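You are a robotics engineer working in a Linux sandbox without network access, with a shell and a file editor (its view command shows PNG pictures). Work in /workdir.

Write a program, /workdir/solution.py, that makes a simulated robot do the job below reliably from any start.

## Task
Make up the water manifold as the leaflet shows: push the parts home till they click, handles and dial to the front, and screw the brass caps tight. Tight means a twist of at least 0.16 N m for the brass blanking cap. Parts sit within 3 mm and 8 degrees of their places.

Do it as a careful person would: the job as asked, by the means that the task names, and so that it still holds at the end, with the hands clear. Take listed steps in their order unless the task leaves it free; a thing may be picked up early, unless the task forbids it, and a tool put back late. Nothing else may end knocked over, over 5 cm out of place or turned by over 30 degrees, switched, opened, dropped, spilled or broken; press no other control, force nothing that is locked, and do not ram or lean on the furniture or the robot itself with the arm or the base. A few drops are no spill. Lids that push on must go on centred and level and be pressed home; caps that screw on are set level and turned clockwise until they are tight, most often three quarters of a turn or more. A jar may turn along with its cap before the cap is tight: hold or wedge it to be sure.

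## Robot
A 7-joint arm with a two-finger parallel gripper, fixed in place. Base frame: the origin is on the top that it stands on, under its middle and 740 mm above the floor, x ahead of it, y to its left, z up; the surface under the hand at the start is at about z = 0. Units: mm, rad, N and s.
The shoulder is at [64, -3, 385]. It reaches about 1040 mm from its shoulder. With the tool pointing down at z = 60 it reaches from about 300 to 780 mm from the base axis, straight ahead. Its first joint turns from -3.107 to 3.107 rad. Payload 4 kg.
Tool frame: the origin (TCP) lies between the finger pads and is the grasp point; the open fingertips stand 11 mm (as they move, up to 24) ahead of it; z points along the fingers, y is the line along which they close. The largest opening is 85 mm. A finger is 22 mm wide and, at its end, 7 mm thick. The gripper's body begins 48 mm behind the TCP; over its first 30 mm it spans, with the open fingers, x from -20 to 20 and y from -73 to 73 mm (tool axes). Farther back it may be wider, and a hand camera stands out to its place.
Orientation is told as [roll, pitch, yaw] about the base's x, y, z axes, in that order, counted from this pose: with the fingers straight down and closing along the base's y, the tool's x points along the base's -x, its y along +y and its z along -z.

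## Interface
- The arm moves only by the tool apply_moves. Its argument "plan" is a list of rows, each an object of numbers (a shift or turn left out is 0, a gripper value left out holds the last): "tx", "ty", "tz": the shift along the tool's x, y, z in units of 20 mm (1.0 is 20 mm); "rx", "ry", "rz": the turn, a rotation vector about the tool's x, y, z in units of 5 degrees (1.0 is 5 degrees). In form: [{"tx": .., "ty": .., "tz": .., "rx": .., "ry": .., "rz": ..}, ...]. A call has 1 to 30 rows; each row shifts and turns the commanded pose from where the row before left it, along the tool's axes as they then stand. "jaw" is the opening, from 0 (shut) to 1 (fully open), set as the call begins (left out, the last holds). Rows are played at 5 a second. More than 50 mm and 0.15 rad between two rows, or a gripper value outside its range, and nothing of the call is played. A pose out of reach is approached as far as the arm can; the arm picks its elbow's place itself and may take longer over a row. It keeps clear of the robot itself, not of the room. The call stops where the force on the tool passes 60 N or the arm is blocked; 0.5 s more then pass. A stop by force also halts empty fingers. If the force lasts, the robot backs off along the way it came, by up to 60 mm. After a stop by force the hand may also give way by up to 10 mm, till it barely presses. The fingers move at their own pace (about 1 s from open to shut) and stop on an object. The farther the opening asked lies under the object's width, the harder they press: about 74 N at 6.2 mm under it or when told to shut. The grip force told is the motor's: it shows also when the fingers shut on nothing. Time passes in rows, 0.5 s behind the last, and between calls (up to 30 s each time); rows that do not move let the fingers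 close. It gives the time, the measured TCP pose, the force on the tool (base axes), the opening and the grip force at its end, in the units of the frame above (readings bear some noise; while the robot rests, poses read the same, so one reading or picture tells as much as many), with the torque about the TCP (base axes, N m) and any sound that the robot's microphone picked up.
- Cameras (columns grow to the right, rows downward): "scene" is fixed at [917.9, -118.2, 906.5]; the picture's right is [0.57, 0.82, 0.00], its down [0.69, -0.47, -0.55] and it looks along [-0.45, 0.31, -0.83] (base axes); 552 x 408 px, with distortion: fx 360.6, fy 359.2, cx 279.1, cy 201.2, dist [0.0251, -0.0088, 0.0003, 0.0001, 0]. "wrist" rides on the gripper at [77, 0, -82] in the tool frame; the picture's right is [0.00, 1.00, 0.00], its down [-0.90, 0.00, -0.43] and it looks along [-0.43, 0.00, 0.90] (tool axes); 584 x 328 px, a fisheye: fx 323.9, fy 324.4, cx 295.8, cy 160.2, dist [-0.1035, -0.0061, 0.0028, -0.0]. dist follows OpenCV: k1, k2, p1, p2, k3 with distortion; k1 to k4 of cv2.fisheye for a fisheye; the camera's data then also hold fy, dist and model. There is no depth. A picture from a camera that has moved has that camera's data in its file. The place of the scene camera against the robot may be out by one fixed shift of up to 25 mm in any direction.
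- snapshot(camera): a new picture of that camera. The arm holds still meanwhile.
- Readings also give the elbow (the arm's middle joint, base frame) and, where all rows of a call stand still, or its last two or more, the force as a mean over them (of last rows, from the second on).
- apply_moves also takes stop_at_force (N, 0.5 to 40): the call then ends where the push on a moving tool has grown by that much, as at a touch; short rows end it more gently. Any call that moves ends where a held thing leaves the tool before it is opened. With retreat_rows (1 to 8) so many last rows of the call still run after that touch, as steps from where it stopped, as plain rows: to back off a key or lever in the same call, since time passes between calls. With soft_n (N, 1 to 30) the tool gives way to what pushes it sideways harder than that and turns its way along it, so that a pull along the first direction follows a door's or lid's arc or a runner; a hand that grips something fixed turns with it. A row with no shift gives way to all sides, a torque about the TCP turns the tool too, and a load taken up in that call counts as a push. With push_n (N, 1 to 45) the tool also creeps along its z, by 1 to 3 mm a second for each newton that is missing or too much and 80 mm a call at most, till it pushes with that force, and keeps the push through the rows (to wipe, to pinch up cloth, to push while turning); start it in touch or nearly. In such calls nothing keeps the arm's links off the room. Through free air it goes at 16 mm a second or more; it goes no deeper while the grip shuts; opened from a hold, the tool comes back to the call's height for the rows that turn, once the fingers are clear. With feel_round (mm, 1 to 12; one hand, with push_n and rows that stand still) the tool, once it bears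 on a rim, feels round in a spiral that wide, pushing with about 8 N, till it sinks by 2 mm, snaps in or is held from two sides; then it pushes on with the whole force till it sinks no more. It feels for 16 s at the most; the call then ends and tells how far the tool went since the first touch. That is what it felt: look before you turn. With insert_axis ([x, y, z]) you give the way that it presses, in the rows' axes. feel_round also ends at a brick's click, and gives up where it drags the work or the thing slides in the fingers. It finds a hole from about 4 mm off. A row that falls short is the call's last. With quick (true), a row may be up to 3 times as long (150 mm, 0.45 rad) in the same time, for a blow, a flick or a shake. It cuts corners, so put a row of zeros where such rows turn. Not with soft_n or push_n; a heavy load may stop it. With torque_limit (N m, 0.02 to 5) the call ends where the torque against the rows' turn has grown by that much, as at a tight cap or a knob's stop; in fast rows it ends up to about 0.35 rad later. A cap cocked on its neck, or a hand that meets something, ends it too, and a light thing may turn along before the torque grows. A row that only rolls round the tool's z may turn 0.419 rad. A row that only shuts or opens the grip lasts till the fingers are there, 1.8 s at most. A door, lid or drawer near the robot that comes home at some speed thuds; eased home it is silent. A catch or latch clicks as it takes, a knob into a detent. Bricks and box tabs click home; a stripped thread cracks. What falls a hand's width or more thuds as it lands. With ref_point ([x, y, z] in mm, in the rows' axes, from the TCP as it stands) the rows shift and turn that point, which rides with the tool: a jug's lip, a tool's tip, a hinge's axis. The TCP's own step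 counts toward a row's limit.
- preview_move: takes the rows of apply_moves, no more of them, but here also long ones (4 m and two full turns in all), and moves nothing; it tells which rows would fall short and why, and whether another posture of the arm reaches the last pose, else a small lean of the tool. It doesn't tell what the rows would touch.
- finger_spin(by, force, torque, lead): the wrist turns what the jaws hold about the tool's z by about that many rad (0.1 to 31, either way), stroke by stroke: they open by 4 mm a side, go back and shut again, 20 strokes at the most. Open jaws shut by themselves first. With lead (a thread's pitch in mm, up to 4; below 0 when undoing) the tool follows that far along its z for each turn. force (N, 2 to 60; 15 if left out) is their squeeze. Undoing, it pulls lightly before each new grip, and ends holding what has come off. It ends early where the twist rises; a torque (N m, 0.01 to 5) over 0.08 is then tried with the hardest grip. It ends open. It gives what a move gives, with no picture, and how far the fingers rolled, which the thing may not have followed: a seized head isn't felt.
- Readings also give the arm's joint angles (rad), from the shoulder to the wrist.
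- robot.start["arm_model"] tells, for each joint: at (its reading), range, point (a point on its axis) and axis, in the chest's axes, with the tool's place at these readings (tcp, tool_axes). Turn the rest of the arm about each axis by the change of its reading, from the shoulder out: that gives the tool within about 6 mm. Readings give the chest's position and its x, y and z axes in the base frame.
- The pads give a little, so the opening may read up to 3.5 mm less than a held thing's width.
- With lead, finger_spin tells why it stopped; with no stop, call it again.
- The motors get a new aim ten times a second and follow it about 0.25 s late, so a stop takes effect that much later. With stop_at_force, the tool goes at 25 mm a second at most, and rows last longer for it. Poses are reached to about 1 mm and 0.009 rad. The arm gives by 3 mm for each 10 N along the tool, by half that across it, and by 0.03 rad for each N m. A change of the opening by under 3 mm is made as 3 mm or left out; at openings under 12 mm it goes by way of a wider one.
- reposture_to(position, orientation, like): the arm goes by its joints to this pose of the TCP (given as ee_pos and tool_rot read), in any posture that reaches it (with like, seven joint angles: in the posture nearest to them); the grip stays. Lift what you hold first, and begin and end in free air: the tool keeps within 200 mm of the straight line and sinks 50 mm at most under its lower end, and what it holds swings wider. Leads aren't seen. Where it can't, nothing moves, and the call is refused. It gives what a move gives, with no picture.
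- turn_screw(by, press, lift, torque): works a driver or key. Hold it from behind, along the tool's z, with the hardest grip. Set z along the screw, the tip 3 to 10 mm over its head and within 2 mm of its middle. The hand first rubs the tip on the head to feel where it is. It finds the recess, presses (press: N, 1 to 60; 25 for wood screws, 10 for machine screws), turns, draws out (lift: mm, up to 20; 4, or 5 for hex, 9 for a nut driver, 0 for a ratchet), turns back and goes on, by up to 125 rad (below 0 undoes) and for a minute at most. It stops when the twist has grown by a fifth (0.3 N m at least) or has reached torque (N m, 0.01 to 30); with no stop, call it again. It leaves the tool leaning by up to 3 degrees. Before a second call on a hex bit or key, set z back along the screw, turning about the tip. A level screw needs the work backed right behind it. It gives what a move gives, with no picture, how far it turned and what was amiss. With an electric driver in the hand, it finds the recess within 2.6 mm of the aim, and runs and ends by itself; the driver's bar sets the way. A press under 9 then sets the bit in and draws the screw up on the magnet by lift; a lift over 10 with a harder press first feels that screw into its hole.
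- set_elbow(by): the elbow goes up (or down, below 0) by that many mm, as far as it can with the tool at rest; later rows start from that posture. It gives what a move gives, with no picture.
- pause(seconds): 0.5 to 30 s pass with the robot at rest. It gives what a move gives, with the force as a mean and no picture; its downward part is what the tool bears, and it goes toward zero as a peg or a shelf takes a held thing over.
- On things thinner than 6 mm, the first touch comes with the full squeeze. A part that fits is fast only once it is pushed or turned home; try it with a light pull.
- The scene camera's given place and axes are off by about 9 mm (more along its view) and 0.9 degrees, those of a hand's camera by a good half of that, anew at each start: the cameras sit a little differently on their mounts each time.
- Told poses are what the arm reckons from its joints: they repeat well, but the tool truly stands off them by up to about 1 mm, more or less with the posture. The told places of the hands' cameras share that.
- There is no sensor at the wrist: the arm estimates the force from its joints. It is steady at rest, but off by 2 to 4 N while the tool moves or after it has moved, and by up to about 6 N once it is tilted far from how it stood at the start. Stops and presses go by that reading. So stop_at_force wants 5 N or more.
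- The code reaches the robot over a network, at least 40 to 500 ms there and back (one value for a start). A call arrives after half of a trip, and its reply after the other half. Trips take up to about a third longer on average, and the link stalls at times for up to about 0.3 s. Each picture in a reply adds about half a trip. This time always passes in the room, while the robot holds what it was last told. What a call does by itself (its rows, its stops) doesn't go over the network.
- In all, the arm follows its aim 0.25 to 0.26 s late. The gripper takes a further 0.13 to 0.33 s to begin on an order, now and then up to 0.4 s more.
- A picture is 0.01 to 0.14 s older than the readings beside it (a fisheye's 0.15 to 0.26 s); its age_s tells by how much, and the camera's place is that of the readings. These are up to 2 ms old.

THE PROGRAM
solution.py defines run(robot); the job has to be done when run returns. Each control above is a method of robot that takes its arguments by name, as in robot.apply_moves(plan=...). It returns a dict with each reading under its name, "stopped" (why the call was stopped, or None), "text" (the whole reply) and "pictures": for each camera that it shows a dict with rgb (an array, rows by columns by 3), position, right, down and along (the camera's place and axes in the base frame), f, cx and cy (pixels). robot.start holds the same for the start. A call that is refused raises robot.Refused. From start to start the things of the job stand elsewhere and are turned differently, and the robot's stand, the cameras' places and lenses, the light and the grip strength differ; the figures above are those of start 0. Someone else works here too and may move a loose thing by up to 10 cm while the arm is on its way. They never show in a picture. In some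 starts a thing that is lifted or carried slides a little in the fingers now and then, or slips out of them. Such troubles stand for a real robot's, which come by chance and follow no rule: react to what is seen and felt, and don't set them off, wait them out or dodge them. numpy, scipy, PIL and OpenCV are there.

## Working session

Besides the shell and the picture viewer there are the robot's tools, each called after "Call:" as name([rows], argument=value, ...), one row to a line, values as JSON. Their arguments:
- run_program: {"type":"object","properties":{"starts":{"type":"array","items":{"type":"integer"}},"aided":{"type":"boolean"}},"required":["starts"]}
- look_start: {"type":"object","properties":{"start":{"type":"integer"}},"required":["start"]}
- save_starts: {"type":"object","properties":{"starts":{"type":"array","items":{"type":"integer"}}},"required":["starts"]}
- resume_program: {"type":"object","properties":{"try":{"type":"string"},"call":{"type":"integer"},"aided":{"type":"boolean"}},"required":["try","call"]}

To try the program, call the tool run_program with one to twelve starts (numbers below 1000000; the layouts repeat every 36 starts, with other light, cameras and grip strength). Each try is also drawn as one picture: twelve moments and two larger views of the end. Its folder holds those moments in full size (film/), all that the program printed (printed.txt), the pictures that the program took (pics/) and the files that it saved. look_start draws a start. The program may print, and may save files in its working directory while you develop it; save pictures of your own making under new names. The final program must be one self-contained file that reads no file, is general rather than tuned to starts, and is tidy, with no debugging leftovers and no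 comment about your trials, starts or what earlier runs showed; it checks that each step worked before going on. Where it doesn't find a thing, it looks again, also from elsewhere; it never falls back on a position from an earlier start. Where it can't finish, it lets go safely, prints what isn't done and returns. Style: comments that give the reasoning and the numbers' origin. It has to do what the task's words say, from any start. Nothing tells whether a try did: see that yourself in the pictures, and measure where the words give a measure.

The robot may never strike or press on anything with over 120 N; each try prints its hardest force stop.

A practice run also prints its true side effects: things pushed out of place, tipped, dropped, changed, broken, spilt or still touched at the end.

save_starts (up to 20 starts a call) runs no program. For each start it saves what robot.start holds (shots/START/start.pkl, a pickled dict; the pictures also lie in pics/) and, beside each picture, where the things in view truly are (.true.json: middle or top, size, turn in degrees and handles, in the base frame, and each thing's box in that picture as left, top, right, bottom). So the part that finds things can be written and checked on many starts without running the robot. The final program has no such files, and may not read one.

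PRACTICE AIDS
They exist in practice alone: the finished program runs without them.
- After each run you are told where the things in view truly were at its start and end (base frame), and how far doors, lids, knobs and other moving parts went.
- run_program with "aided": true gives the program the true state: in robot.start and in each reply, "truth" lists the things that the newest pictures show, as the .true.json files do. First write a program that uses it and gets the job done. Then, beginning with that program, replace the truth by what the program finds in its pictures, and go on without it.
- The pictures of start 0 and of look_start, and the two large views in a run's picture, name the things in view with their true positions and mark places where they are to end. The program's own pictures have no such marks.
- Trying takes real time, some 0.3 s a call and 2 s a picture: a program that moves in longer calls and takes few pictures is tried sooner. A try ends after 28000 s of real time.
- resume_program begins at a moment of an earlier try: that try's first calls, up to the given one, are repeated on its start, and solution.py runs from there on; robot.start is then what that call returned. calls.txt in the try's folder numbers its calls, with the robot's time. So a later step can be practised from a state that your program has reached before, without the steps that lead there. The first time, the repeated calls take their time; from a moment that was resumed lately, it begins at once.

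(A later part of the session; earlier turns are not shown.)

```bash
cd /workdir && cat src/s1_model.py
```

```text
"""Makes up the water manifold: pipes, valves, coupler, caps and gauge, in the leaflet's order.

Everything is found in the wrist camera's pictures, by matching small solid models of the
things.  The same models keep the hand clear of the things and say where a part may be held.
Lengths are in mm, forces in N, angles in rad; a pose is a 4 x 4 matrix in the base frame.
"""
import functools
import itertools

import cv2
import numpy as np
from scipy.optimize import least_squares
from scipy.spatial.transform import Rotation

X, Y, Z = np.eye(3)
DEG = np.pi / 180


class Trouble(Exception):
    """A step did not go as planned.  It may be tried again after a new look."""


class NoWay(Trouble):
    """The arm has no free way to a pose; nothing has moved."""


# ---------------------------------------------------------------------------- poses

def unit(v):
    return v / np.linalg.norm(v, axis=-1, keepdims=True)


def wrap(angle):
    return (angle + np.pi) % (2 * np.pi) - np.pi


def shift(v):
    pose = np.eye(4)
    pose[:3, 3] = v
    return pose


def turn(rotation_vector):
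    pose = np.eye(4)
    pose[:3, :3] = cv2.Rodrigues(np.array(rotation_vector, float))[0]
    return pose


def frame(origin, z, x):
    """The pose with this z axis whose x axis lies as near to x as it can."""
    z = unit(np.array(z, float))
    x = unit(x - z * (z @ x))
    pose = shift(origin)
    pose[:3, :3] = np.c_[x, np.cross(z, x), z]
    return pose


def on_bench(x, y, yaw):
    return shift([x, y, 0]) @ turn(Z * yaw)


def yaw_of(pose):
    return np.arctan2(pose[1, 0], pose[0, 0])


def carry(pose, points):
    """Points (n x 3) given in the frame of a pose, or of a stack of poses, in the frame outside."""
    return points @ np.swapaxes(pose[..., :3, :3], -1, -2) + pose[..., None, :3, 3]


def difference(a, b):
    """Shift and rotation vector from pose a to pose b, in the axes of a."""
    step = np.linalg.inv(a) @ b
    return step[:3, 3], Rotation.from_matrix(step[:3, :3]).as_rotvec()


def straight(a, b, step, angle=0.13):
    """Poses on the straight way from a to b (a left out), at most step and angle apart."""
    move, spin = difference(a, b)
    n = int(max(1, np.ceil(np.linalg.norm(move) / step), np.ceil(np.linalg.norm(spin) / angle)))
    return [a @ shift(move * i / n) @ turn(spin * i / n) for i in range(1, n + 1)]


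def spaced(low, high, step):
    return np.linspace(low, high, int(np.ceil((high - low) / step)) + 1)


def lattice(*axes):
    return np.stack(np.meshgrid(*axes, indexing="ij"), -1).reshape(-1, len(axes))


# ---------------------------------------------------------------------------- solids

class Solid:
    """A box, or a cylinder about its z axis, with its half sizes and its colour class.

    Of a "plain" solid only the outline is matched in pictures, and of one without a colour nothing.
    """

    def __init__(self, pose, half, colour=None, is_round=False):
        self.pose, self.half = pose, np.array(half, float)
        self.colour, self.is_round = colour, is_round

    def distance(self, points):
        """Signed distance of points from the surface, negative inside."""
        p = np.abs((points - self.pose[:3, 3]) @ self.pose[:3, :3])
        if self.is_round:
            over = [np.hypot(p[..., 0], p[..., 1]) - self.half[0], p[..., 2] - self.half[2]]
        else:
            over = [p[..., i] - self.half[i] for i in range(3)]
        return np.sqrt(sum(np.maximum(o, 0) ** 2 for o in over)) + np.minimum(np.maximum.reduce(over), 0)

    def entry(self, eye, rays, grow=0):
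        """How far along each ray from the eye the solid begins; inf where the ray misses it."""
        eye, rays = (eye - self.pose[:3, 3]) @ self.pose[:3, :3], rays @ self.pose[:3, :3] + 1e-9
        half = self.half + grow
        one, other = (-half - eye) / rays, (half - eye) / rays
        near, far = np.minimum(one, other).max(-1), np.maximum(one, other).min(-1)
        if self.is_round:
            flat = rays[:, 0] ** 2 + rays[:, 1] ** 2
            middle = -(rays[:, :2] @ eye[:2]) / flat
            chord = np.sqrt(np.maximum(middle ** 2 + (half[0] ** 2 - eye[:2] @ eye[:2]) / flat, 0))
            near, far = np.maximum(near, middle - chord), np.minimum(far, middle + chord)
        return np.where((near < far) & (near > 0), near, np.inf)

    def skin(self, step):
        """Points on the surface, about step apart."""
        x, y, z = (spaced(-h, h, step) for h in self.half)
        if self.is_round:
            around = spaced(0, 2 * np.pi, min(step / self.half[0], 0.8))[1:]
            r, a, h = lattice(spaced(0, self.half[0], step), around, z).T
            points = np.c_[r * np.cos(a), r * np.sin(a), h]
        else:
            points = lattice(x, y, z)
        points = carry(self.pose, np.unique(points.round(3), axis=0))
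        return points[self.distance(points) > -0.01]

    def outline(self, eye, step):
        """Points on the edges that may show from the eye, and the edges' directions there."""
        lines = []
        if self.is_round:
            r, h = self.half[0], self.half[2]
            around = spaced(0, 2 * np.pi, min(step / r, 0.4))[1:]
            ring = np.c_[np.cos(around), np.sin(around), 0 * around]
            lines += [(r * ring + Z * end, np.cross(Z, ring)) for end in (-h, h)]
            eye = (eye - self.pose[:3, 3]) @ self.pose[:3, :3]
            if np.hypot(*eye[:2]) > r:
                for side in (-1, 1):
                    a = np.arctan2(eye[1], eye[0]) + side * np.arccos(r / np.hypot(*eye[:2]))
                    lines.append((lattice([r * np.cos(a)], [r * np.sin(a)], spaced(-h, h, step)), Z))
        else:
            for along in range(3):
                axes = [spaced(-h, h, step) if i == along else (-h, h) for i, h in enumerate(self.half)]
                lines.append((lattice(*axes), np.eye(3)[along]))
        points = np.concatenate([p for p, _ in lines])
        tangents = np.concatenate([np.broadcast_to(t, p.shape) for p, t in lines])
        return carry(self.pose, points), tangents @ self.pose[:3, :3].T


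def box(low, high, colour=None):
    low, high = np.array(low, float), np.array(high, float)
    return Solid(shift((low + high) / 2), (high - low) / 2, colour)


def rod(start, end, radius, colour=None, axis=Z, at=(0, 0, 0)):
    """A cylinder that runs from start to end along a main axis through the point at."""
    pose = frame(np.array(at) + axis * (start + end) / 2, axis, np.roll(axis, 1))
    return Solid(pose, (radius, radius, (end - start) / 2), colour, True)


class Thing:
    """Solids that move together.  The pose is None while it is not known.

    A thing of the kind "room" is only space that the hand keeps out of; it hides nothing.
    """

    def __init__(self, name, solids, pose=None, kind="fixture"):
        self.name, self.solids, self.pose, self.kind = name, solids, pose, kind
        corners = np.concatenate([carry(s.pose, lattice(*zip(-s.half, s.half))) for s in solids])
        self.bounds = box(corners.min(0), corners.max(0))

    def distance(self, points):
        """Signed distance of points that are given in the thing's own frame."""
        return np.minimum.reduce([s.distance(points) for s in self.solids])

    def gap(self, points, limit):
        """Distance of base frame points from the thing, told up to limit."""
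        local = (points - self.pose[:3, 3]) @ self.pose[:3, :3]
        near = (np.abs(local - self.bounds.pose[:3, 3]) < self.bounds.half + limit).all(-1)
        gaps = np.full(near.shape, float(limit))
        if near.any():
            gaps[near] = np.minimum(self.distance(local[near]), limit)
        return gaps

    def entry(self, eye, rays, grow=0):
        """How far along each ray from the eye, both in the base frame, the thing begins."""
        eye, rays = (eye - self.pose[:3, 3]) @ self.pose[:3, :3], rays @ self.pose[:3, :3]
        depth = np.full(len(rays), np.inf)
        inside = self.bounds.distance(eye) < 2 * grow + 1
        near = np.isfinite(self.bounds.entry(eye, rays, grow)) | inside
        if near.any():
            depth[near] = np.minimum.reduce([s.entry(eye, rays[near], grow) for s in self.solids])
        return depth

    @property
    def middle(self):
        return (self.pose @ self.bounds.pose)[:3, 3]


def gaps(things, points, limit):
    return np.minimum.reduce([np.full(points.shape[:-1], float(limit))] + [t.gap(points, limit) for t in things])


def in_sight(points, eye, things, slack=1):
    """Which of the points no thing hides from the eye."""
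    rays, free = unit(points - eye), np.ones(len(points), bool)
    for thing in things:
        if thing.kind != "room":
            free &= thing.entry(eye, rays) > np.linalg.norm(points - eye, axis=1) - slack
    return free


# ---------------------------------------------------------------------------- the kit
# All sizes are the things' own, measured in close pictures.  A part's frame has its origin in
# the middle of the end that goes on first, z along its axis and x towards its handle or dial.

def standing(height=0):
    return shift(Z * height)


def upside_down(length):
    return shift(Z * length) @ turn(X * np.pi)


def lying(length, height, roll=0):
    """The part's axis lies along x at this height; at roll 0 its front looks along y."""
    return frame([-length / 2, 0, height], X, np.array([0, np.cos(roll), np.sin(roll)]))


class Part(Thing):
    """A loose part.  rests names the ways in which it can rest on the bench.

    lying_hold is (place along the axis, width there, how far the middle of that width lies to
    the front); top_hold is (width, how far the fingertips reach down from the upper end).
    """

    def __init__(self, kind, name, solids, length, rests, lying_hold, top_hold):
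        super().__init__(name, solids, kind=kind)
        self.length, self.rests = length, rests
        self.lying_hold, self.top_hold = lying_hold, top_hold
        self.has_front = kind in ("valve", "gauge")
        self.reversible = kind in ("pipe", "coupler")
        self.handy = ("lying", "rolled over", "standing") if kind == "cap" else ("lying", "rolled over")
        self.skin = np.concatenate([s.skin(7) for s in solids])
        self.place = None           # where it belongs: its port's x and the height of its foot
        self.seat = None            # its pose there, with its front to the front
        self.base = None            # for a cap, the valve that it goes on
        self.seated = False         # it has been put there, if only loosely


def pipe(name, length):
    # Its ends show a dark bore in a glinting rim.
    solids = [rod(0, 0.1, 7.5, "plain"), rod(0.1, length - 0.1, 7.5, "copper"), rod(length - 0.1, length, 7.5, "plain")]
    return Part("pipe", name, solids, length, {"lying": lying(length, 7.5)}, (length - 20, 15, 0), (15, 24))


def valve(colour):
    # Its flat brass end mirrors the lamps, so that may show in any colour.
    solids = [rod(0.8, 3.3, 10.5, "dark"), rod(3.3, 19, 13.5, "white"), rod(19, 48, 12.7, "white"),
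              rod(48, 53.5, 13, colour), rod(53.5, 57.5, 14, "white"), rod(57.5, 67.9, 12.2, "brass"),
              rod(67.9, 68, 12.2, "plain"), rod(12, 18.5, 7.3, colour, X, (0, 0, 40.5)),
              box((18.5, -15.3, 35), (26, 15.3, 46), colour)]
    # It rolls until one end of its lever meets the bench.
    rests = {"lying": lying(68, 13.8, 3 * DEG), "rolled over": lying(68, 13.8, 177 * DEG),
             "standing": standing(), "upside down": upside_down(68)}
    return Part("valve", colour + " valve", solids, 68, rests, (40.5, 41, 6.5), (24, 9.5))


def coupler():
    solids = [rod(0, 2.5, 11, "dark"), rod(2.5, 19, 13.5, "white"), rod(19, 37, 12.5, "white"),
              rod(37, 53.5, 13.5, "white"), rod(53.5, 56, 11, "dark")]
    rests = {"lying": lying(56, 13.5), "standing": standing()}
    return Part("coupler", "coupler", solids, 56, rests, (28, 26, 0), (27, 20))


def cap():
    rests = {"standing": standing(), "upside down": upside_down(18), "lying": lying(18, 16)}
    return Part("cap", "cap", [rod(0, 18, 16, "polished")], 18, rests, (11, 32, 0), (32, 12.5))


def gauge():
    solids = [rod(0, 36, 7.5, "brass"), rod(36, 47, 9, "brass"), rod(-12, 11.5, 25, "dark", X, (0, 0, 71)),
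              rod(11.5, 12, 22, "dial", X, (0, 0, 71))]
    rests = {"lying": lying(96, 12, -90 * DEG), "standing": standing()}
    return Part("gauge", "gauge", solids, 96, rests, (71, 50, 0), (24, 36))


# The manifold's frame has its origin on the bench under the middle of the board; x runs from
# the blue inlet to the far end, and y away from the labels, so that -y is the front.
BOARD = (170, 55, 12)       # half its length, half its width, its thickness
PORTS = (-99, -33, 33, 99)
PORT_FLOOR, PORT_MOUTH = 49, 72
SOCKET_DEPTH = 26           # of the valves and the coupler


def port(x):
    return [rod(31, PORT_MOUTH - 2.5, 13.5, "white", at=(x, 0, 0)),
            rod(PORT_MOUTH - 2.5, PORT_MOUTH, 11, "dark", at=(x, 0, 0)),
            rod(PORT_MOUTH - 0.1, PORT_MOUTH, 8, "dark", at=(x, 0, 0))]


def manifold():
    runs = [(-195, -180, 12, "blue"), (-180, -155, 11, "copper"), (-152, -125, 18, "white"),
            (-125, 120, 15, "white"), (120, 150, 18, "white"), (150, 168, 12, "white"),
            (-73, -59, 17.5, "dark"), (59, 73, 17.5, "dark")]
    solids = [rod(*run, X, (0, 0, 31)) for run in runs] + [s for x in PORTS for s in port(x)]
    return Thing("manifold", solids + [box((-BOARD[0], -BOARD[1], 0), BOARD, "plain")])


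# The pipes' rack is screwed down beside the board; a pipe's foot stands 6 above the bench in it.
RACK_HOLES = [(-291.5 + 48 * i, 85, 6) for i in range(-2, 3)]
BENCH = ((-590, -310, 0), (560, 400, 0))        # the bench's top without a rim of 25


def rack():
    return Thing("rack", [box((-411.5, 62, 0), (-171.5, 108, 28))])


def leaflet():
    """An A3 card that leans back by 30 degrees on two gussets; the origin lies under its middle."""
    foot, ridge = np.array([0, -96, 0]), np.array([0, 57, 265])
    card = Solid(frame((foot + ridge) / 2, ridge - foot, X), (210, 1, 153), "white")
    steps = [box((-208, -94 + 0.577 * (z + 30), z), (208, 96 - 0.147 * z, z + 30)) for z in range(0, 240, 30)]
    return Thing("leaflet", [card] + steps)


def stand():
    """The robot's own pedestal, plate, first link and pole."""
    solids = [rod(0, 72, 102, at=(10, 0, 0)), box((-105, -127, 72), (118, 220, 98)),
              rod(98, 440, 55, at=(60, 0, 0)), rod(98, 112, 47, at=(-58, 175, 0)),
              rod(98, 1400, 32, at=(-58, 175, 0))]
    return Thing("stand", solids, np.eye(4))


def walls():
    """Room that is kept free at the back and at the far end of the bench, in the manifold's frame."""
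    solids = [box((-1500, 455, -100), (1500, 900, 1800)), box((690, -1500, -100), (1100, 900, 1800))]
    return Thing("walls", solids, kind="room")


def floor_space(height):
    """All room up to a height, for the time in which a thing that may be so high has not been found."""
    return Thing("floor space", [box((-1500, -1500, -100), (1500, 1500, height))], np.eye(4), "room")
```

```bash
cd /workdir && cat src/s2_arm.py
```

```text
# ---------------------------------------------------------------------------- the arm

OPEN = 85
SHOULDER = np.array([60., 0, 385])      # where the first two joints' axes cross
WRIST = 309                             # from the TCP back to the wrist's middle joint
DOWN = np.diag([1., -1, -1, 1])         # fingers down, camera outwards: the last joint's middle
SPRING = 0.38                           # mm that the arm gives for each N of downward push


def fingertip(width):
    """How far the fingertips stand ahead of the TCP: the fingers swing on 57 mm links."""
    return 24.3 - 57.15 * (1 - np.cos(np.arcsin((width / 2 - 5.5) / 57.15)))


def hand_body():
    """Palm, body, camera and the arm's last links, in the tool frame."""
    return Thing("hand", [box((-20, -45, -88), (20, 45, -47)), rod(-140, -80, 38), rod(-355, -140, 45),
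                          box((-52, -25, -116), (0, 25, -80)), box((30, -15, -111), (96, 15, -79)),
                          box((0, -48, -161), (78, 48, -136))], np.eye(4))


BODY_POINTS = np.concatenate([s.skin(14 if s.half[2] < 50 else 25) for s in hand_body().solids])
BODY_POINTS = BODY_POINTS[hand_body().distance(BODY_POINTS) > -0.1]


@functools.lru_cache(maxsize=64)
def hand_points(width):
    """Points on the hand's surface at this opening, in the tool frame."""
    tip, half = fingertip(width), width / 2
    knots = [-90, -68, tip - 44, tip - 30, tip - 17, tip]
    knuckle = 60 + 0.14 * width
    points = []
    for z in spaced(-90, tip, 6):
        outer = np.interp(z, knots, [knuckle, knuckle, half + 29, half + 15, half + 9, half + 7])
        inner = np.interp(z, knots, [30, 30, half + 3, half, half, half])
        side = np.interp(z, knots, [20, 20, 19, 12, 11, 11])
        section = np.r_[lattice([-side, side], spaced(inner, outer - 8, 10), [z]),
                        lattice([-min(side, 14), 0, min(side, 14)], [outer], [z])]
        points += [section, section * [1, -1, 1]]
    return np.concatenate(points + [BODY_POINTS])


def tool_pose(reading):
    pose = shift(reading["ee_pos"])
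    pose[:3, :3] = Rotation.from_euler("xyz", reading["tool_rot"]).as_matrix() @ np.diag([-1., 1, -1])
    return pose


def lean_of(tool):
    return np.arccos(np.clip(-tool[2, 2], -1, 1))


def to_polar(pose):
    """A tool pose as the arm feels it: bearing, reach and height of the wrist, lean (2), spin."""
    wrist = pose[:3, 3] - WRIST * pose[:3, 2] - SHOULDER
    bearing = np.arctan2(wrist[1], wrist[0])
    local = turn(-Z * bearing) @ pose
    lean = np.cross(-Z, local[:3, 2])
    lean *= np.arccos(np.clip(-local[2, 2], -1, 1)) / max(np.linalg.norm(lean), 1e-9)
    spin = yaw_of(DOWN @ turn(-lean) @ local)
    return np.array([bearing, np.hypot(*wrist[:2]), wrist[2], lean[0], lean[1], spin])


def from_polar(bearing, reach, height, lean_x, lean_y, spin):
    return (shift(SHOULDER) @ turn(Z * bearing) @ shift([reach, 0, height]) @ turn([lean_x, lean_y, 0])
            @ DOWN @ turn(Z * spin) @ shift(Z * WRIST))


def strain(pose):
    """How awkward a pose is for the arm with its elbow up: 0 is easy, inf is out of reach."""
    bearing, reach, height, _, _, spin = to_polar(pose)
    upper, lower, span = 421, 314, np.hypot(reach, height)
    # The elbow's range leaves the wrist 243 to 735 from the shoulder; beyond 1.75 rad to the
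    # left the upper arm comes near the pole.
    if not 246 < span < 722 or reach < 150 or not -2.4 < bearing < 1.75:
        return np.inf
    slope = np.arctan2(height, reach) - np.arccos((lower ** 2 + span ** 2 - upper ** 2) / (2 * lower * span))
    forearm = np.array([np.cos(slope) * np.cos(bearing), np.cos(slope) * np.sin(bearing), np.sin(slope)])
    bend = np.arccos(np.clip(forearm @ pose[:3, 2], -1, 1))
    if bend > 1.95:
        return np.inf
    return (max(0, 290 - span) / 35 + max(0, 265 - span) / 4 + max(0, span - 680) / 40 + max(0, bend - 1.6) * 3
            + max(0, 0.35 - bend) * 3 + max(0, abs(spin) - 2) * 1.5 + max(0, bearing - 1.4) * 3)


class Joints:
    """The arm's kinematics, from the model that the robot gives at the start."""

    def __init__(self, start):
        model = start["arm_model"]
        chest = shift(start["chest position"])
        chest[:3, :3] = np.array(start["chest axes"]).T
        self.zero = np.array(model["at"])
        # The joints keep a little short of their ends; the elbow's last bit is needed close to the robot.
        self.range = np.array(model["range"]) + np.outer([0.06, 0.06, 0.06, 0.005, 0.06, 0.06, 0.06], [1, -1])
        self.points = carry(chest, np.array(model["point"]))
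        self.axes = unit(np.array(model["axis"]) @ chest[:3, :3].T)
        axes = np.array(model["tool_axes"])
        self.tool = chest @ frame(model["tcp"], axes[2], axes[0])

    def forward(self, angles):
        """The tool's pose, and a point on each joint's axis with the axes' directions."""
        moved, points, axes = np.eye(4), [], []
        for point, axis, angle in zip(self.points, self.axes, angles - self.zero):
            points.append(moved[:3, :3] @ point + moved[:3, 3])
            axes.append(moved[:3, :3] @ axis)
            step = turn(axis * angle)
            step[:3, 3] = point - step[:3, :3] @ point
            moved = moved @ step
        return moved @ self.tool, np.array(points), np.array(axes)

    def track(self, angles, path, elbow_up):
        """Joint angles and joint places along a path, as far as the arm can follow it.

        Like the arm's controller this takes the least joint motion; with elbow_up it also
        counts on the elbow being raised on the way.
        """
        states = []
        for goal in path:
            for attempt in range(8):
                pose, points, axes = self.forward(angles)
                spin = cv2.Rodrigues(goal[:3, :3] @ pose[:3, :3].T)[0][:, 0]
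                error = np.r_[(goal[:3, 3] - pose[:3, 3]) / 300, spin]
                if attempt > 0 and np.linalg.norm(error) < 0.004:
                    break
                jacobian = np.c_[np.cross(axes, pose[:3, 3] - points) / 300, axes].T
                wish = np.zeros(7)
                if elbow_up and attempt == 0:
                    wish[2] = np.clip(-0.5 * angles[2], -0.2, 0.2)
                    wish[[4, 6]] = np.clip(angles[[4, 6]], -2.6, 2.6) - angles[[4, 6]]
                step = wish + jacobian.T @ np.linalg.solve(jacobian @ jacobian.T + 5e-4 * np.eye(6),
                                                           error - jacobian @ wish)
                angles = np.clip(angles + step, *self.range.T)
            else:
                break
            states.append((angles, points))
        return states


def elbow_offset(points):
    """How far the elbow has swung out of the upright plane through shoulder and wrist."""
    return abs((points[3] - SHOULDER) @ unit(np.cross(Z, points[5] - SHOULDER)))


def link_points(points):
    """Points along the upper arm and the forearm, which are about 50 mm in radius."""
    return np.r_[np.linspace(points[2], points[3], 6), np.linspace(points[3], points[5], 9)]


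class Arm:
    """Moves the tool clear of the known things, and keeps count of the commanded pose."""

    def __init__(self, robot, obstacles):
        self.robot, self.obstacles = robot, obstacles
        self.joints = Joints(robot.start)
        self.reading = robot.start
        self.pose = tool_pose(self.reading)
        self.opening = OPEN
        self.load = None            # points of a held part, in the tool frame
        self.sounds = []

    @property
    def measured(self):
        return tool_pose(self.reading)

    @property
    def angles(self):
        return np.array(self.reading["joint angles"])

    @property
    def force(self):
        return np.array(self.reading["ft_force"])

    @property
    def width(self):
        return self.reading["gripper_width"]

    def call(self, control, **arguments):
        try:
            self.reading = getattr(self.robot, control)(**arguments)
        except self.robot.Refused as refusal:
            raise Trouble(f"{control} was refused: {refusal}")
        if self.reading.get("heard"):
            self.sounds.append(str(self.reading["heard"]))
        return self.reading["stopped"]

    def heard(self, sound):
        return any(sound in s for s in self.sounds)

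    def play(self, path, **options):
        """Plays up to 30 poses as rows.  Returns why the call stopped early, or None."""
        rows = []
        for a, b in zip([self.pose] + path, path):
            move, spin = difference(a, b)
            values = np.r_[move / 20, spin / (5 * DEG)]
            rows.append(dict(zip(("tx", "ty", "tz", "rx", "ry", "rz"), values.tolist())))
        stopped = self.call("apply_moves", plan=rows, **options)
        self.pose = path[-1]
        if not stopped and "out of reach" in self.reading["text"]:
            stopped = "out of reach"
        if stopped:
            self.pose = self.measured
        return stopped

    def move(self, goal, step=30):
        """A short straight move that is expected to meet nothing."""
        self.follow(straight(self.pose, goal, step))

    def feel(self, goal, force, step=5):
        """A slow straight move that ends at a touch.  Tells whether there was one."""
        path = straight(self.pose, goal, step)
        for first in range(0, len(path), 30):
            stopped = self.play(path[first:first + 30], stop_at_force=force)
            if stopped and "as much as was asked" not in stopped:
                raise Trouble(stopped)
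            if stopped:
                return True
        return False

    def grip(self, opening):
        if abs(opening - self.opening) > 0.5:
            self.opening = opening
            self.play([self.pose], jaw=min(opening / OPEN, 1))

    def raise_elbow(self):
        self.call("set_elbow", by=400)

    def follow(self, path):
        """Plays a path, and raises the elbow whenever the turning of the tool has swung it out."""
        while path:
            offset = elbow_offset(self.joints.forward(self.angles)[1])
            states = self.joints.track(self.angles, path[:30], elbow_up=False)
            good = len(list(itertools.takewhile(lambda s: elbow_offset(s[1]) < max(140, offset + 50), states)))
            count = max(good, 4)
            stopped = self.play(path[:count])
            if stopped:
                raise Trouble(stopped)
            path = path[count:]
            if path and good < 30:
                self.raise_elbow()
        move, spin = difference(self.pose, self.measured)
        if np.linalg.norm(move) > 6 or np.linalg.norm(spin) > 0.05:
            self.pose = self.measured
            raise Trouble("the tool fell short of its pose")

    def clearance(self, poses, opening, load=None, ignore=(), limit=30):
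        """For each tool pose the least gap between the things and the hand with its load."""
        points = hand_points(opening) if load is None else np.r_[hand_points(opening), load]
        things = [t for t in self.obstacles() if t not in ignore]
        return gaps(things, carry(np.array(poses), points), limit).min(-1)

    @staticmethod
    def hop(poses, points, things, margin=18):
        """Lifts a row of poses into the lowest arch on which the points pass over the things, or gives None."""
        points = carry(np.array(poses), points)
        lifts = np.maximum(0, margin - points[..., 2].min(-1))
        for _ in range(24):
            raised = points + lifts[:, None, None] * Z
            blocked = gaps(things, raised, margin).min(-1) < margin
            if not blocked.any():
                return [shift(Z * lift) @ pose for lift, pose in zip(lifts, poses)]
            # The neighbours of a blocked pose rise too, since the hand sweeps what lies between.
            lifts += 18 * (np.convolve(blocked, [1, 1, 1])[1:-1] > 0)
            lifts = np.minimum(np.maximum.accumulate(lifts), np.maximum.accumulate(lifts[::-1])[::-1])
        return None

    def plan(self, start, angles, goal, opening, load=None, ignore=()):
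        """A free path that swings round the robot's axis, with the joint angles at its end."""
        points = hand_points(opening) if load is None else np.r_[hand_points(opening), load]
        things = [t for t in self.obstacles() if t not in ignore]
        a, b = to_polar(start), to_polar(goal)
        # Spin and last joint turn against each other; that tells which turn the spin is in.
        a[5] += 2 * np.pi * np.round((-angles[6] - angles[4] * np.cos(angles[5]) - a[5]) / (2 * np.pi))
        spins = [s for s in b[5] + 2 * np.pi * np.arange(-1, 2) if abs(s) < 3.9]
        reason = "the spin is out of range"
        for b[5] in sorted(spins, key=lambda s: abs(s) + 0.3 * abs(s - a[5])):
            change = np.abs(b - a)
            length = change[0] * max(a[1], b[1]) + np.hypot(*change[1:3]) + 150 * np.hypot(*change[3:5])
            count = int(max(length / 42, (np.linalg.norm(change[3:]) + change[0]) / 0.16)) + 2
            arch = self.hop([from_polar(*p) for p in np.linspace(a, b, count)], points, things)
            if arch is None:
                reason = "something stands in the hand's way"
                continue
            path = []
            corners = [start] + arch + [goal]
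            for before, after in zip(corners, corners[1:]):
                if not np.allclose(before, after, atol=1e-4):
                    path += straight(before, after, 48, 0.145)
                    # The arm lags by more than a row: let it catch up at the arch's two corners.
                    if after is arch[0] or (after is arch[-1] and after[2, 3] > goal[2, 3] + 1):
                        path += [after]
            states = self.joints.track(angles, path or [goal], elbow_up=True)
            if len(states) < max(len(path), 1):
                reason = "the way is out of reach"
                continue
            links = np.array([link_points(places) for _, places in states])
            if gaps([t for t in things if t.name != "stand"], links, 70).min() >= 70:
                return path, states[-1][0]
            reason = "something stands in the arm's way"
        raise NoWay(reason)

    def go(self, goal, opening=None):
        """Travels to a pose over whatever stands between.  An empty hand takes the opening on the way."""
        if elbow_offset(self.joints.forward(self.angles)[1]) > 125:
            self.raise_elbow()
        width = self.width if opening is None else max(opening, self.width)
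        path, _ = self.plan(self.pose, self.angles, goal, width, self.load)
        if opening is not None:
            self.grip(opening)
        self.follow(path)
```

```bash
cd /workdir && cat src/s3b_scene.py src/s4_plan.py
```

```text
# ---------------------------------------------------------------------------- finding things

# Least matches with which a thing counts as seen.  Things that are really there score about twice
# as much; paint spots, shadows and the bench's edge may match in colour, but not in their edges.
LEAST_SCORE, LEAST_COLOUR, LEAST_EDGE = 0.5, 0.25, 0.36
CLOSE = 220             # distance for a close look, at which a pixel is 0.7 mm


class Scene:
    """Where the things are, as far as the pictures have shown."""

    def __init__(self, robot, parts):
        self.parts = parts
        self.manifold, self.rack, self.walls, self.leaflet = manifold(), rack(), walls(), leaflet()
        self.fixtures = [stand(), self.manifold, self.rack, self.leaflet]
        self.arm = Arm(robot, self.obstacles)
        self.camera = Camera(self.arm)

    def known(self, but=None):
        return [t for t in self.fixtures + self.parts if t.pose is not None and t is not but]

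    def missing(self):
        return [part for part in self.parts if part.pose is None]

    def obstacles(self):
        if self.leaflet.pose is None:
            return self.known() + [floor_space(290)] + [self.walls] * (self.walls.pose is not None)
        return self.known() + [self.walls] + [floor_space(100)] * bool(self.missing() and self.arm.load is None)

    def on_manifold(self, point):
        return carry(self.manifold.pose, np.array([point], float))[0]

    def proposals(self, thing, chart):
        """Poses worth trying for a thing, each with a bias for the likelier ones."""
        rests = list(thing.rests.values()) if isinstance(thing, Part) else [np.eye(4)]
        found = [(score, 0.15 * (rest is rests[0]), pose) for rest in rests for score, pose in chart.search(thing, rest)]
        found.sort(key=lambda item: -item[0] - item[1])
        found = [item[1:] for item in found[:4] if item[0] > max(LEAST_SCORE, found[0][0] - 0.35)]
        if isinstance(thing, Part):
            # What has come to lie on the board lies higher by the board's thickness.
            for i, (bias, pose) in enumerate(found):
                x, y, _ = (np.linalg.inv(self.manifold.pose) @ pose @ thing.bounds.pose)[:3, 3]
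                found[i] = bias, shift(BOARD[2] * Z * (abs(x) < BOARD[0] and abs(y) < BOARD[1])) @ pose
        if thing.kind == "gauge":
            found += [(0, pose @ turn(Z * np.pi)) for _, pose in found]
        if thing.kind == "pipe":
            # From above a standing pipe is too small for the chart, but it can only stand in a hole.
            found += [(0, shift(hole)) for hole in carry(self.manifold.pose, np.array(RACK_HOLES)) if chart.covers(hole)]
        if thing.pose is not None:
            found.append((0.25, thing.pose))
        return found

    def identify(self, thing, chart):
        """Gives the thing the pose that the chart's views bear out best, or None.  Tells whether it has one."""
        results, others = [], self.known(but=thing)
        for bias, thing.pose in self.proposals(thing, chart):
            if gaps([t for t in others if isinstance(t, Part)], thing.middle[None], 5)[0] < 3:
                continue
            views = [view for view in chart.views if view.shows(thing.middle[None], others)[0]] or chart.views
            views = sorted(views, key=lambda view: np.linalg.norm(view.eye - thing.middle))[:3]
            reach = 2 * chart.step
            colour, edge = refine(thing, views, others, (reach, reach, 0, 0.15), finest=reach / 20)
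            if colour > LEAST_COLOUR and edge > LEAST_EDGE:
                results.append((colour + edge + bias, thing.pose))
        thing.pose = max(results, key=lambda result: result[0])[1] if results else None
        return thing.pose is not None

    def survey(self):
        """Finds everything, from high above at first, and calibrates the camera on the way."""
        views = self.find_manifold()
        self.find_leaflet(views)
        for _ in range(2):
            close = []
            for spin in (0, -1.7, 1.7):
                upright = from_polar(to_polar(self.manifold.pose @ DOWN)[0], 400, 0, 0, 0, spin)
                close.append(self.camera.look(self.on_manifold(PORT_MOUTH * Z), 240, (upright @ self.camera.in_tool)[:3, 2], spin))
            if calibrate(self.camera, self.manifold, close, views) < 0.7:
                break
        else:
            raise Trouble("the ports do not show where they should, so the camera is not calibrated")
        self.rack.pose = self.walls.pose = self.manifold.pose
        refine(self.leaflet, views + close, self.known(but=self.leaflet), (24, 24, 0, 0.08), finest=1)
        # Only a slanting look tells the long pipes from the short ones.
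        views.append(self.look_aslant(self.rack.middle + 40 * Z, 300, self.manifold.pose[:3, 1]))
        self.find_parts(views + close)

    def look_aslant(self, target, distance, line):
        """Looks down at 27 degrees from the upright, along a level line, from the side away from the robot."""
        return self.camera.look(target, distance, unit(-Z - 0.5 * line * np.sign(line @ (target - SHOULDER))))

    def find_manifold(self):
        views = []
        for bearing in (0, 0.9, -0.9):
            # Upright, the camera looks back at the near half of the bench; leaning, at the far half.
            for reach, lean in ((400, 0), (330, -28 * DEG)):
                self.arm.go(from_polar(bearing, reach, 420, 0, lean, 0), OPEN)
                views.append(self.camera.shoot())
            self.camera.learn_wood(views)
            if self.identify(self.manifold, Chart(views, self.known(), np.eye(4), ((-100, -750), (950, 750)), 8)):
                break
        else:
            raise Trouble("the manifold is not to be seen")
        # Only the small blue inlet tells its two ends apart, which wants a nearer look.
        views.append(self.camera.look(self.on_manifold(PORT_MOUTH * Z), 400))
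        results = []
        for self.manifold.pose in (self.manifold.pose, self.manifold.pose @ turn(Z * np.pi)):
            results.append((refine(self.manifold, views, [], (16, 16, 0, 0.05), finest=1)[0], self.manifold.pose))
        self.manifold.pose = self.rack.pose = self.walls.pose = max(results, key=lambda result: result[0])[1]
        return views

    def find_leaflet(self, views):
        """The leaflet stands behind the manifold.  It is the only tall thing, and it is easily pushed over."""
        for x in (0, -250, 250):
            try:
                views.append(self.camera.look(self.on_manifold((x, 230, 90)), 520))
            except NoWay:
                continue
            if self.identify(self.leaflet, Chart(views, self.known(), self.manifold.pose, ((-600, -100), (600, 600)), 12)):
                return
        raise Trouble("the leaflet is not to be seen")

    def find_parts(self, views, near=None):
        """Takes pictures of the bench, beginning near a point, until no part is missing."""
        near = self.manifold.middle if near is None else near
        self.spot_parts(views)
        for distance in (480, 300):
            cells = carry(self.manifold.pose, lattice(*(np.arange(a, b, 30) for a, b in list(zip(*BENCH))[:2]), [14]))
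            behind_card = ~in_sight(cells, self.leaflet.middle + 900 * Z, [self.leaflet])
            cells = cells[(gaps(self.known(), cells, 9) > 8) & ~behind_card]
            while self.missing():
                for view in views:
                    range_, drop = np.linalg.norm(cells - view.eye, axis=1), view.eye[2] - 14
                    seen = view.shows(cells, self.known(), rim=20) & (range_ < 1.4 * distance) & (range_ < 1.4 * drop)
                    cells = cells[~seen]
                if not len(cells):
                    break
                around = np.linalg.norm(cells[:, None] - cells, axis=-1) < distance / 3
                best = np.argmax(around.sum(1) ** 0.5 - np.linalg.norm(cells - near, axis=1) / 40)
                target, cells = cells[around[best]].mean(0), cells[np.linalg.norm(cells - cells[best], axis=1) > 65]
                try:
                    views = [self.camera.look(target, distance)]
                except NoWay:
                    continue
                self.spot_parts(views)
        if self.missing():
            raise Trouble("not to be seen: " + ", ".join(part.name for part in self.missing()))

    def spot_parts(self, views):
        if not views:
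            return
        chart = Chart(views, self.known(), self.manifold.pose, BENCH, 3.5)
        # A part that would also fit a piece of another one is sought after that one.
        order = ("valve", "coupler", "gauge", "cap", "pipe")
        for part in sorted(self.missing(), key=lambda part: (order.index(part.kind), -part.length)):
            if self.identify(part, chart):
                chart.cover(part)

    def bears_out(self, part, view):
        """False where the view shows the part's place well, and the part is not there."""
        seen = Thing(part.name, part.solids, part.pose)
        others = self.known(but=part)
        if Sketch(seen, view, others).share < 0.6:
            return True
        return refine(seen, [view], others, (5, 5, 0, 0), finest=1.5)[0] > 0.1

    def inspect(self, part):
        """Measures a loose part from close above.  Parts that have left their places are found anew."""
        for _ in range(3):
            if self.missing():
                self.find_parts([], self.arm.pose[:3, 3])
            middle = part.middle
            if part.kind == "pipe" and part.pose[2, 2] > 0.5:
                view = self.look_aslant(middle, CLOSE, self.manifold.pose[:3, 1])
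            else:
                view = self.camera.look(middle, CLOSE)
            for other in self.parts:
                if (other is not part and not other.seated and np.linalg.norm(other.middle - middle) < 170
                        and not self.bears_out(other, view)):
                    other.pose = None
            self.identify(part, Chart([view], self.known(but=part), shift(middle * [1, 1, 0]), ((-90, -90), (90, 90)), 3))
            if not self.missing() and np.linalg.norm(part.middle - middle) < 40:
                return
            self.find_parts([view], middle)
        raise Trouble(f"a close look does not bear out the {part.name}")

    def measure_front(self, part):
        """How far a seated valve or gauge is turned from the front.  One that is not there counts as lost."""
        # From straight above a valve's lever shows best, but the gauge's two faces do not show at all.
        for slants in ((-0.6, 0.6), (-0.9, 0, 0.9)) if part.kind == "gauge" else ((0,), (-0.5, 0.5)):
            views = [self.camera.look(part.middle, CLOSE, unit(s * self.manifold.pose[:3, 1] - Z)) for s in slants]
            mark, body = Thing("mark", part.solids[-2:]), Thing("body", part.solids[:-2], part.seat)
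            others, results = self.known(but=part) + [body], []
            for angle in range(0, 360, 12):
                mark.pose = part.seat @ turn(Z * angle * DEG)
                sketches = [Sketch(mark, view, others) for view in views]
                results.append((sum(s.colour_match(mark.pose) + s.edge_match(mark.pose) for s in sketches), mark.pose))
            mark.pose = max(results, key=lambda result: result[0])[1]
            colour, edge = refine(mark, views, others, (4, 4, 0, 0.3), finest=0.05)
            angle = difference(part.seat, mark.pose)[1][2]
            print(f"  front {part.name}: {angle / DEG:.1f} colour {colour:.2f} edge {edge:.2f}")
            if colour > LEAST_COLOUR and edge > LEAST_EDGE:
                part.pose = part.seat @ turn(Z * angle)
                return angle
        part.pose, part.seated = None, False
        raise Trouble(f"the {part.name} does not show on its seat")


# ---------------------------------------------------------------------------- holds and places

HOVER = 90              # the hand waits this far behind a hold, where the camera sees the part well
ABOVE = 45              # a carried part stops this far above its place, clear of any socket's rim
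BENCH_GAP = 2           # left between the fingertips and the bench
TOUCH = 7               # a push that is surely a touch: the force reading drifts by up to 4 N
FIRM = 54               # above the firmest push fit (45 N) and below the arm's own stop (60 N)


class Hold:
    """A tool pose that grips a part; part_pose is the part's pose, maybe taken end for end."""

    def __init__(self, tool, part_pose, width, cost, exact):
        self.tool, self.part_pose, self.width, self.cost = tool, part_pose, width, cost
        self.exact = exact          # the jaws square the part up well enough to fit it from this hold
        self.opening = None

    @property
    def hover(self):
        return self.tool @ shift(-Z * HOVER)

    def tool_for(self, part_pose):
        return part_pose @ np.linalg.inv(self.part_pose) @ self.tool


def leaning_tools(closing, lean):
    """Both tool orientations that close along a level direction and lean about it."""
    z = -Z * np.cos(lean) - np.cross(closing, Z) * np.sin(lean)
    return [frame((0, 0, 0), z, np.cross(side * closing, z)) for side in (1, -1)]


def upright_holds(part, pose):
    """Holds from above on a part that stands on one of its ends."""
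    width, depth = part.top_hold
    upside_down = pose[2, 2] < 0
    if upside_down and part.kind == "valve":
        width, depth = 27, 18
    top = carry(pose, np.array([Z * (0 if upside_down else part.length)]))[0]
    # The gauge is held by its two faces, the round parts from any side.
    bearings = [yaw_of(pose)] if part.kind == "gauge" else np.arange(0, 180, 15) * DEG
    for bearing, lean in itertools.product(bearings, np.arange(-60, 61, 15) * DEG):
        for tool in leaning_tools(np.array([np.cos(bearing), np.sin(bearing), 0]), lean):
            tip = top + (tool[:3, 2] - Z) * depth / 2
            tip[2] = max(tip[2], BENCH_GAP + 11 * abs(np.sin(lean)))
            yield Hold(shift(tip) @ tool @ shift(-Z * fingertip(width)), pose, width, abs(lean) * 3, True)


def lying_holds(part, pose):
    """Holds on a lying part.  Leaning towards its upper end lets the hand stand it up."""
    along, width, offset = part.lying_hold
    axis = unit(pose[:3, 2] * [1, 1, 0])
    across = np.cross(Z, axis)
    middle = pose[:3, 3] + axis * along + across * offset * np.sign(across @ pose[:3, 0])
    ways = [(across, middle, width, True)]
    if part.kind == "gauge":
        ways += [(turn(Z * a * DEG)[:3, :3] @ across, middle, width, False) for a in (-50, -25, 25, 50)]
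    elif part.length < 70:
        ways.append((axis, pose[:3, 3] + axis * part.length / 2, part.length, False))
    for (closing, middle, width, exact), lean in itertools.product(ways, np.arange(-60, 66, 5) * DEG):
        for tool in leaning_tools(closing, lean):
            # The pads' lowest corners come down beside the place that is to be held.
            tip = (middle + 11 * tool[:3, 2]) * [1, 1, 0] + Z * (BENCH_GAP + 11 * abs(np.sin(lean)))
            if part.kind == "cap":
                tip[2] += 4
            cost = max(0, abs(lean) - 50 * DEG) * 4 + (0 if exact else 1)
            yield Hold(shift(tip) @ tool @ shift(-Z * fingertip(width)), pose, width, cost, exact)


def holds(part, pose):
    if abs(pose[2, 2]) > 0.5:
        return list(upright_holds(part, pose))
    ends = [pose, pose @ upside_down(part.length)] if part.reversible else [pose]
    return [hold for end in ends for hold in lying_holds(part, end)]


class Planner:
    """Chooses how to hold a part and where to take it."""

    def __init__(self, arm):
        self.arm = arm
        self.tried = []             # tool poses of the present step's earlier tries

    def cost(self, tool):
        """The arm's strain at a pose; a new try prefers other poses than those that have failed."""
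        like = [difference(tool, other) for other in self.tried]
        return strain(tool) + 2 * sum(np.linalg.norm(move) < 25 and np.linalg.norm(spin) < 0.3 for move, spin in like)

    def is_free(self, tools, opening, part, margin):
        lowest = carry(np.array(tools), hand_points(opening))[..., 2].min()
        return lowest > BENCH_GAP - 1 and self.arm.clearance(tools, opening, ignore=[part], limit=margin).min() >= margin

    def free_holds(self, part, candidates, margin):
        """The holds that the hand can come down to and lift from, with cost and opening, cheapest first."""
        found = []
        for hold in candidates:
            hold.cost += max(self.cost(hold.tool), strain(hold.hover), strain(shift(Z * 40) @ hold.tool))
            way = [hold.tool @ shift(-Z * back) for back in (0, 20, 45, HOVER)]
            way += [shift(Z * up) @ hold.tool for up in (20, 45)]
            for extra, cost in ((20, 0), (11, 1)):
                hold.opening = min(hold.width + extra, OPEN)
                if hold.cost < np.inf and self.is_free(way, hold.opening, part, margin):
                    hold.cost += cost
                    found.append(hold)
                    break
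        return sorted(found, key=lambda hold: hold.cost)

    def placings(self, part, hold, poses, margin):
        """Of (cost, pose) pairs those to which the hold can bring the part, with the arm's cost added."""
        options = []
        for cost, placed in poses:
            tool = hold.tool_for(placed)
            spin = to_polar(tool)[5]
            cost += self.cost(tool) + 4 * max(0, lean_of(tool) - 45 * DEG)
            options.append((cost + 0.25 * abs(spin - to_polar(hold.tool)[5]) + 0.3 * abs(spin), placed))
        for cost, placed in sorted(options, key=lambda option: option[0]):
            way = [shift(Z * up) @ hold.tool_for(placed) for up in (1, 15, 35, 60)]
            if cost < np.inf and self.is_free(way, min(hold.width + 12, OPEN), part, margin):
                yield cost, placed

    def rehearse(self, part, hold, places, start):
        """The first of the places that the arm can go through with, and its state there; or None."""
        arm = self.arm
        try:
            angles = arm.plan(*start, hold.hover, hold.opening)[1]
        except NoWay:
            return None
        way = straight(hold.hover, hold.tool, 30)
        states = arm.joints.track(angles, way, elbow_up=False)
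        if len(states) < len(way):
            return None
        load = carry(np.linalg.inv(hold.tool) @ hold.part_pose, part.skin)
        for placed in places:
            above = shift(Z * ABOVE) @ hold.tool_for(placed)
            try:
                angles = arm.plan(hold.tool, states[-1][0], above, hold.width, load, ignore=[part])[1]
            except NoWay:
                continue
            if arm.joints.track(angles, [hold.tool_for(placed)], elbow_up=False):
                return placed, (above, angles)
        return None

    def fitting(self, part, pose, seat, start, margin):
        """A hold on the part at this pose, and the pose in which that puts it on its seat; or None."""
        # With more lean than this the hand would lie on the manifold.
        candidates = [h for h in holds(part, pose) if h.exact and lean_of(h.tool_for(seat)) < 71 * DEG]
        turns = [(1.0 * (part.has_front and angle != 0), seat @ turn(Z * angle * DEG)) for angle in range(0, 360, 15)]
        options = []
        for hold in self.free_holds(part, candidates, margin)[:24]:
            places = list(itertools.islice(self.placings(part, hold, turns, margin), 7))[::3]
            if places:
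                options.append((hold.cost + places[0][0], hold, [placed for _, placed in places]))
        for _, hold, places in sorted(options, key=lambda option: option[0])[:8]:
            result = self.rehearse(part, hold, places, start)
            if result:
                return hold, result[0]
        return None

    def spots(self, part, bench):
        """Places round the manifold with room for a part and for the hand, the handiest first."""
        points = carry(bench, lattice(np.arange(-440, 450, 40), np.arange(-240, 250, 40), [20]))
        room = gaps([t for t in self.arm.obstacles() if t is not part], points, 130)
        radius = np.hypot(*(points - SHOULDER)[:, :2].T)
        cost = np.abs(radius - 520) / 100 + (130 - room) / 30 + np.linalg.norm(points - part.middle, axis=1) / 500
        chosen = []
        for i in np.argsort(cost):
            if room[i] > 55 and all(np.linalg.norm(points[i] - other) > 100 for other in chosen):
                chosen.append(points[i])
        return [point * [1, 1, 0] for point in chosen[:6]]

    def resting(self, part, seat, bench, start, margin):
        """A hold and a place on the bench from which the part can then be fitted; or None."""
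        candidates = self.free_holds(part, holds(part, part.pose), margin)
        for spot, hold in itertools.product(self.spots(part, bench), candidates[:4] + candidates[4:40:6]):
            poses = []
            for rest, yaw, roll in itertools.product(part.rests, range(0, 360, 30), range(0, 360, 30)):
                placed = shift(spot) @ turn(Z * yaw * DEG) @ part.rests[rest] @ turn(Z * roll * DEG)
                tool = hold.tool_for(placed)
                rolls = rest == "lying" and not part.has_front
                if rest in part.handy and (roll == 0 or rolls) and abs(tool[2, 1]) < 0.25 and lean_of(tool) < 66 * DEG:
                    # The next hold is easiest with the part's upper end towards the robot.
                    poses.append((1 + placed[:3, 2] @ unit(spot - SHOULDER * [1, 1, 0]), placed))
            for _, placed in itertools.islice(self.placings(part, hold, poses, 8), 3):
                result = self.rehearse(part, hold, [placed], start)
                if result and self.fitting(part, placed, seat, result[1], 7):
                    return hold, placed
        return None

    def pressing(self, part):
        """The tool pose in which the shut fingertips rest on a seated part's upper end."""
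        top, options = carry(part.pose, part.length * Z[None])[0], []
        # Close to the robot the hand has to lean.  It then pushes with the long outer edge of one
        # fingertip, and that edge has to lie across the gauge's round head.
        for yaw in (90, 270) if part.kind == "gauge" else range(0, 360, 15):
            for lean in np.arange(-30, 31, 10) * DEG:
                tool = (shift(top) @ turn(Z * (yaw_of(part.pose) + yaw * DEG)) @ DOWN @ turn(X * lean)
                        @ shift([0, -7 * np.sign(lean), -fingertip(0)]))
                spin = to_polar(tool)[5]
                cost = max(self.cost(tool), strain(shift(-Z * FIRM * SPRING) @ tool)) + 4 * abs(lean)
                options.append((cost + 0.3 * abs(spin) + 0.3 * abs(spin - to_polar(self.arm.pose)[5]), tool))
        for cost, tool in sorted(options, key=lambda option: option[0]):
            if cost < np.inf and self.is_free([tool, shift(Z * 30) @ tool], 0, part, 5):
                return tool
        raise NoWay(f"the hand cannot get on top of the {part.name}")

    def turning(self, part, angle):
        """A hold on a seated part, and the tool poses that turn it by the angle, or by as much of it as they can."""
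        holds = [h for h in upright_holds(part, part.pose) if lean_of(h.tool) < 31 * DEG]
        holds = self.free_holds(part, holds, 4)
        for share in (1, 0.5, 0.25):
            steps = np.sign(angle) * spaced(0, abs(share * angle), 0.12)[1:]
            # Seen from above the tool's spin runs clockwise.
            for hold in sorted(holds, key=lambda h: h.cost + abs(to_polar(h.tool)[5] - share * angle / 2)):
                path = [hold.tool_for(part.pose @ turn(Z * step)) for step in steps]
                if (abs(to_polar(hold.tool)[5] - share * angle) < 2.6 and max(map(strain, path)) < np.inf
                        and self.is_free(path, hold.opening, part, 4)):
                    return hold, path
        raise NoWay(f"the hand cannot turn the {part.name}")

    def screwing(self, part):
        """An upright hold on a cap.  The wrist makes its longest strokes when they begin 1.2 rad before its middle."""
        holds = [h for h in upright_holds(part, part.pose) if lean_of(h.tool) < DEG]
        holds = self.free_holds(part, holds, 4)
        if not holds:
            raise NoWay("the hand cannot get on top of the cap")
        return min(holds, key=lambda hold: abs(to_polar(hold.tool)[5] + 1.2))
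```

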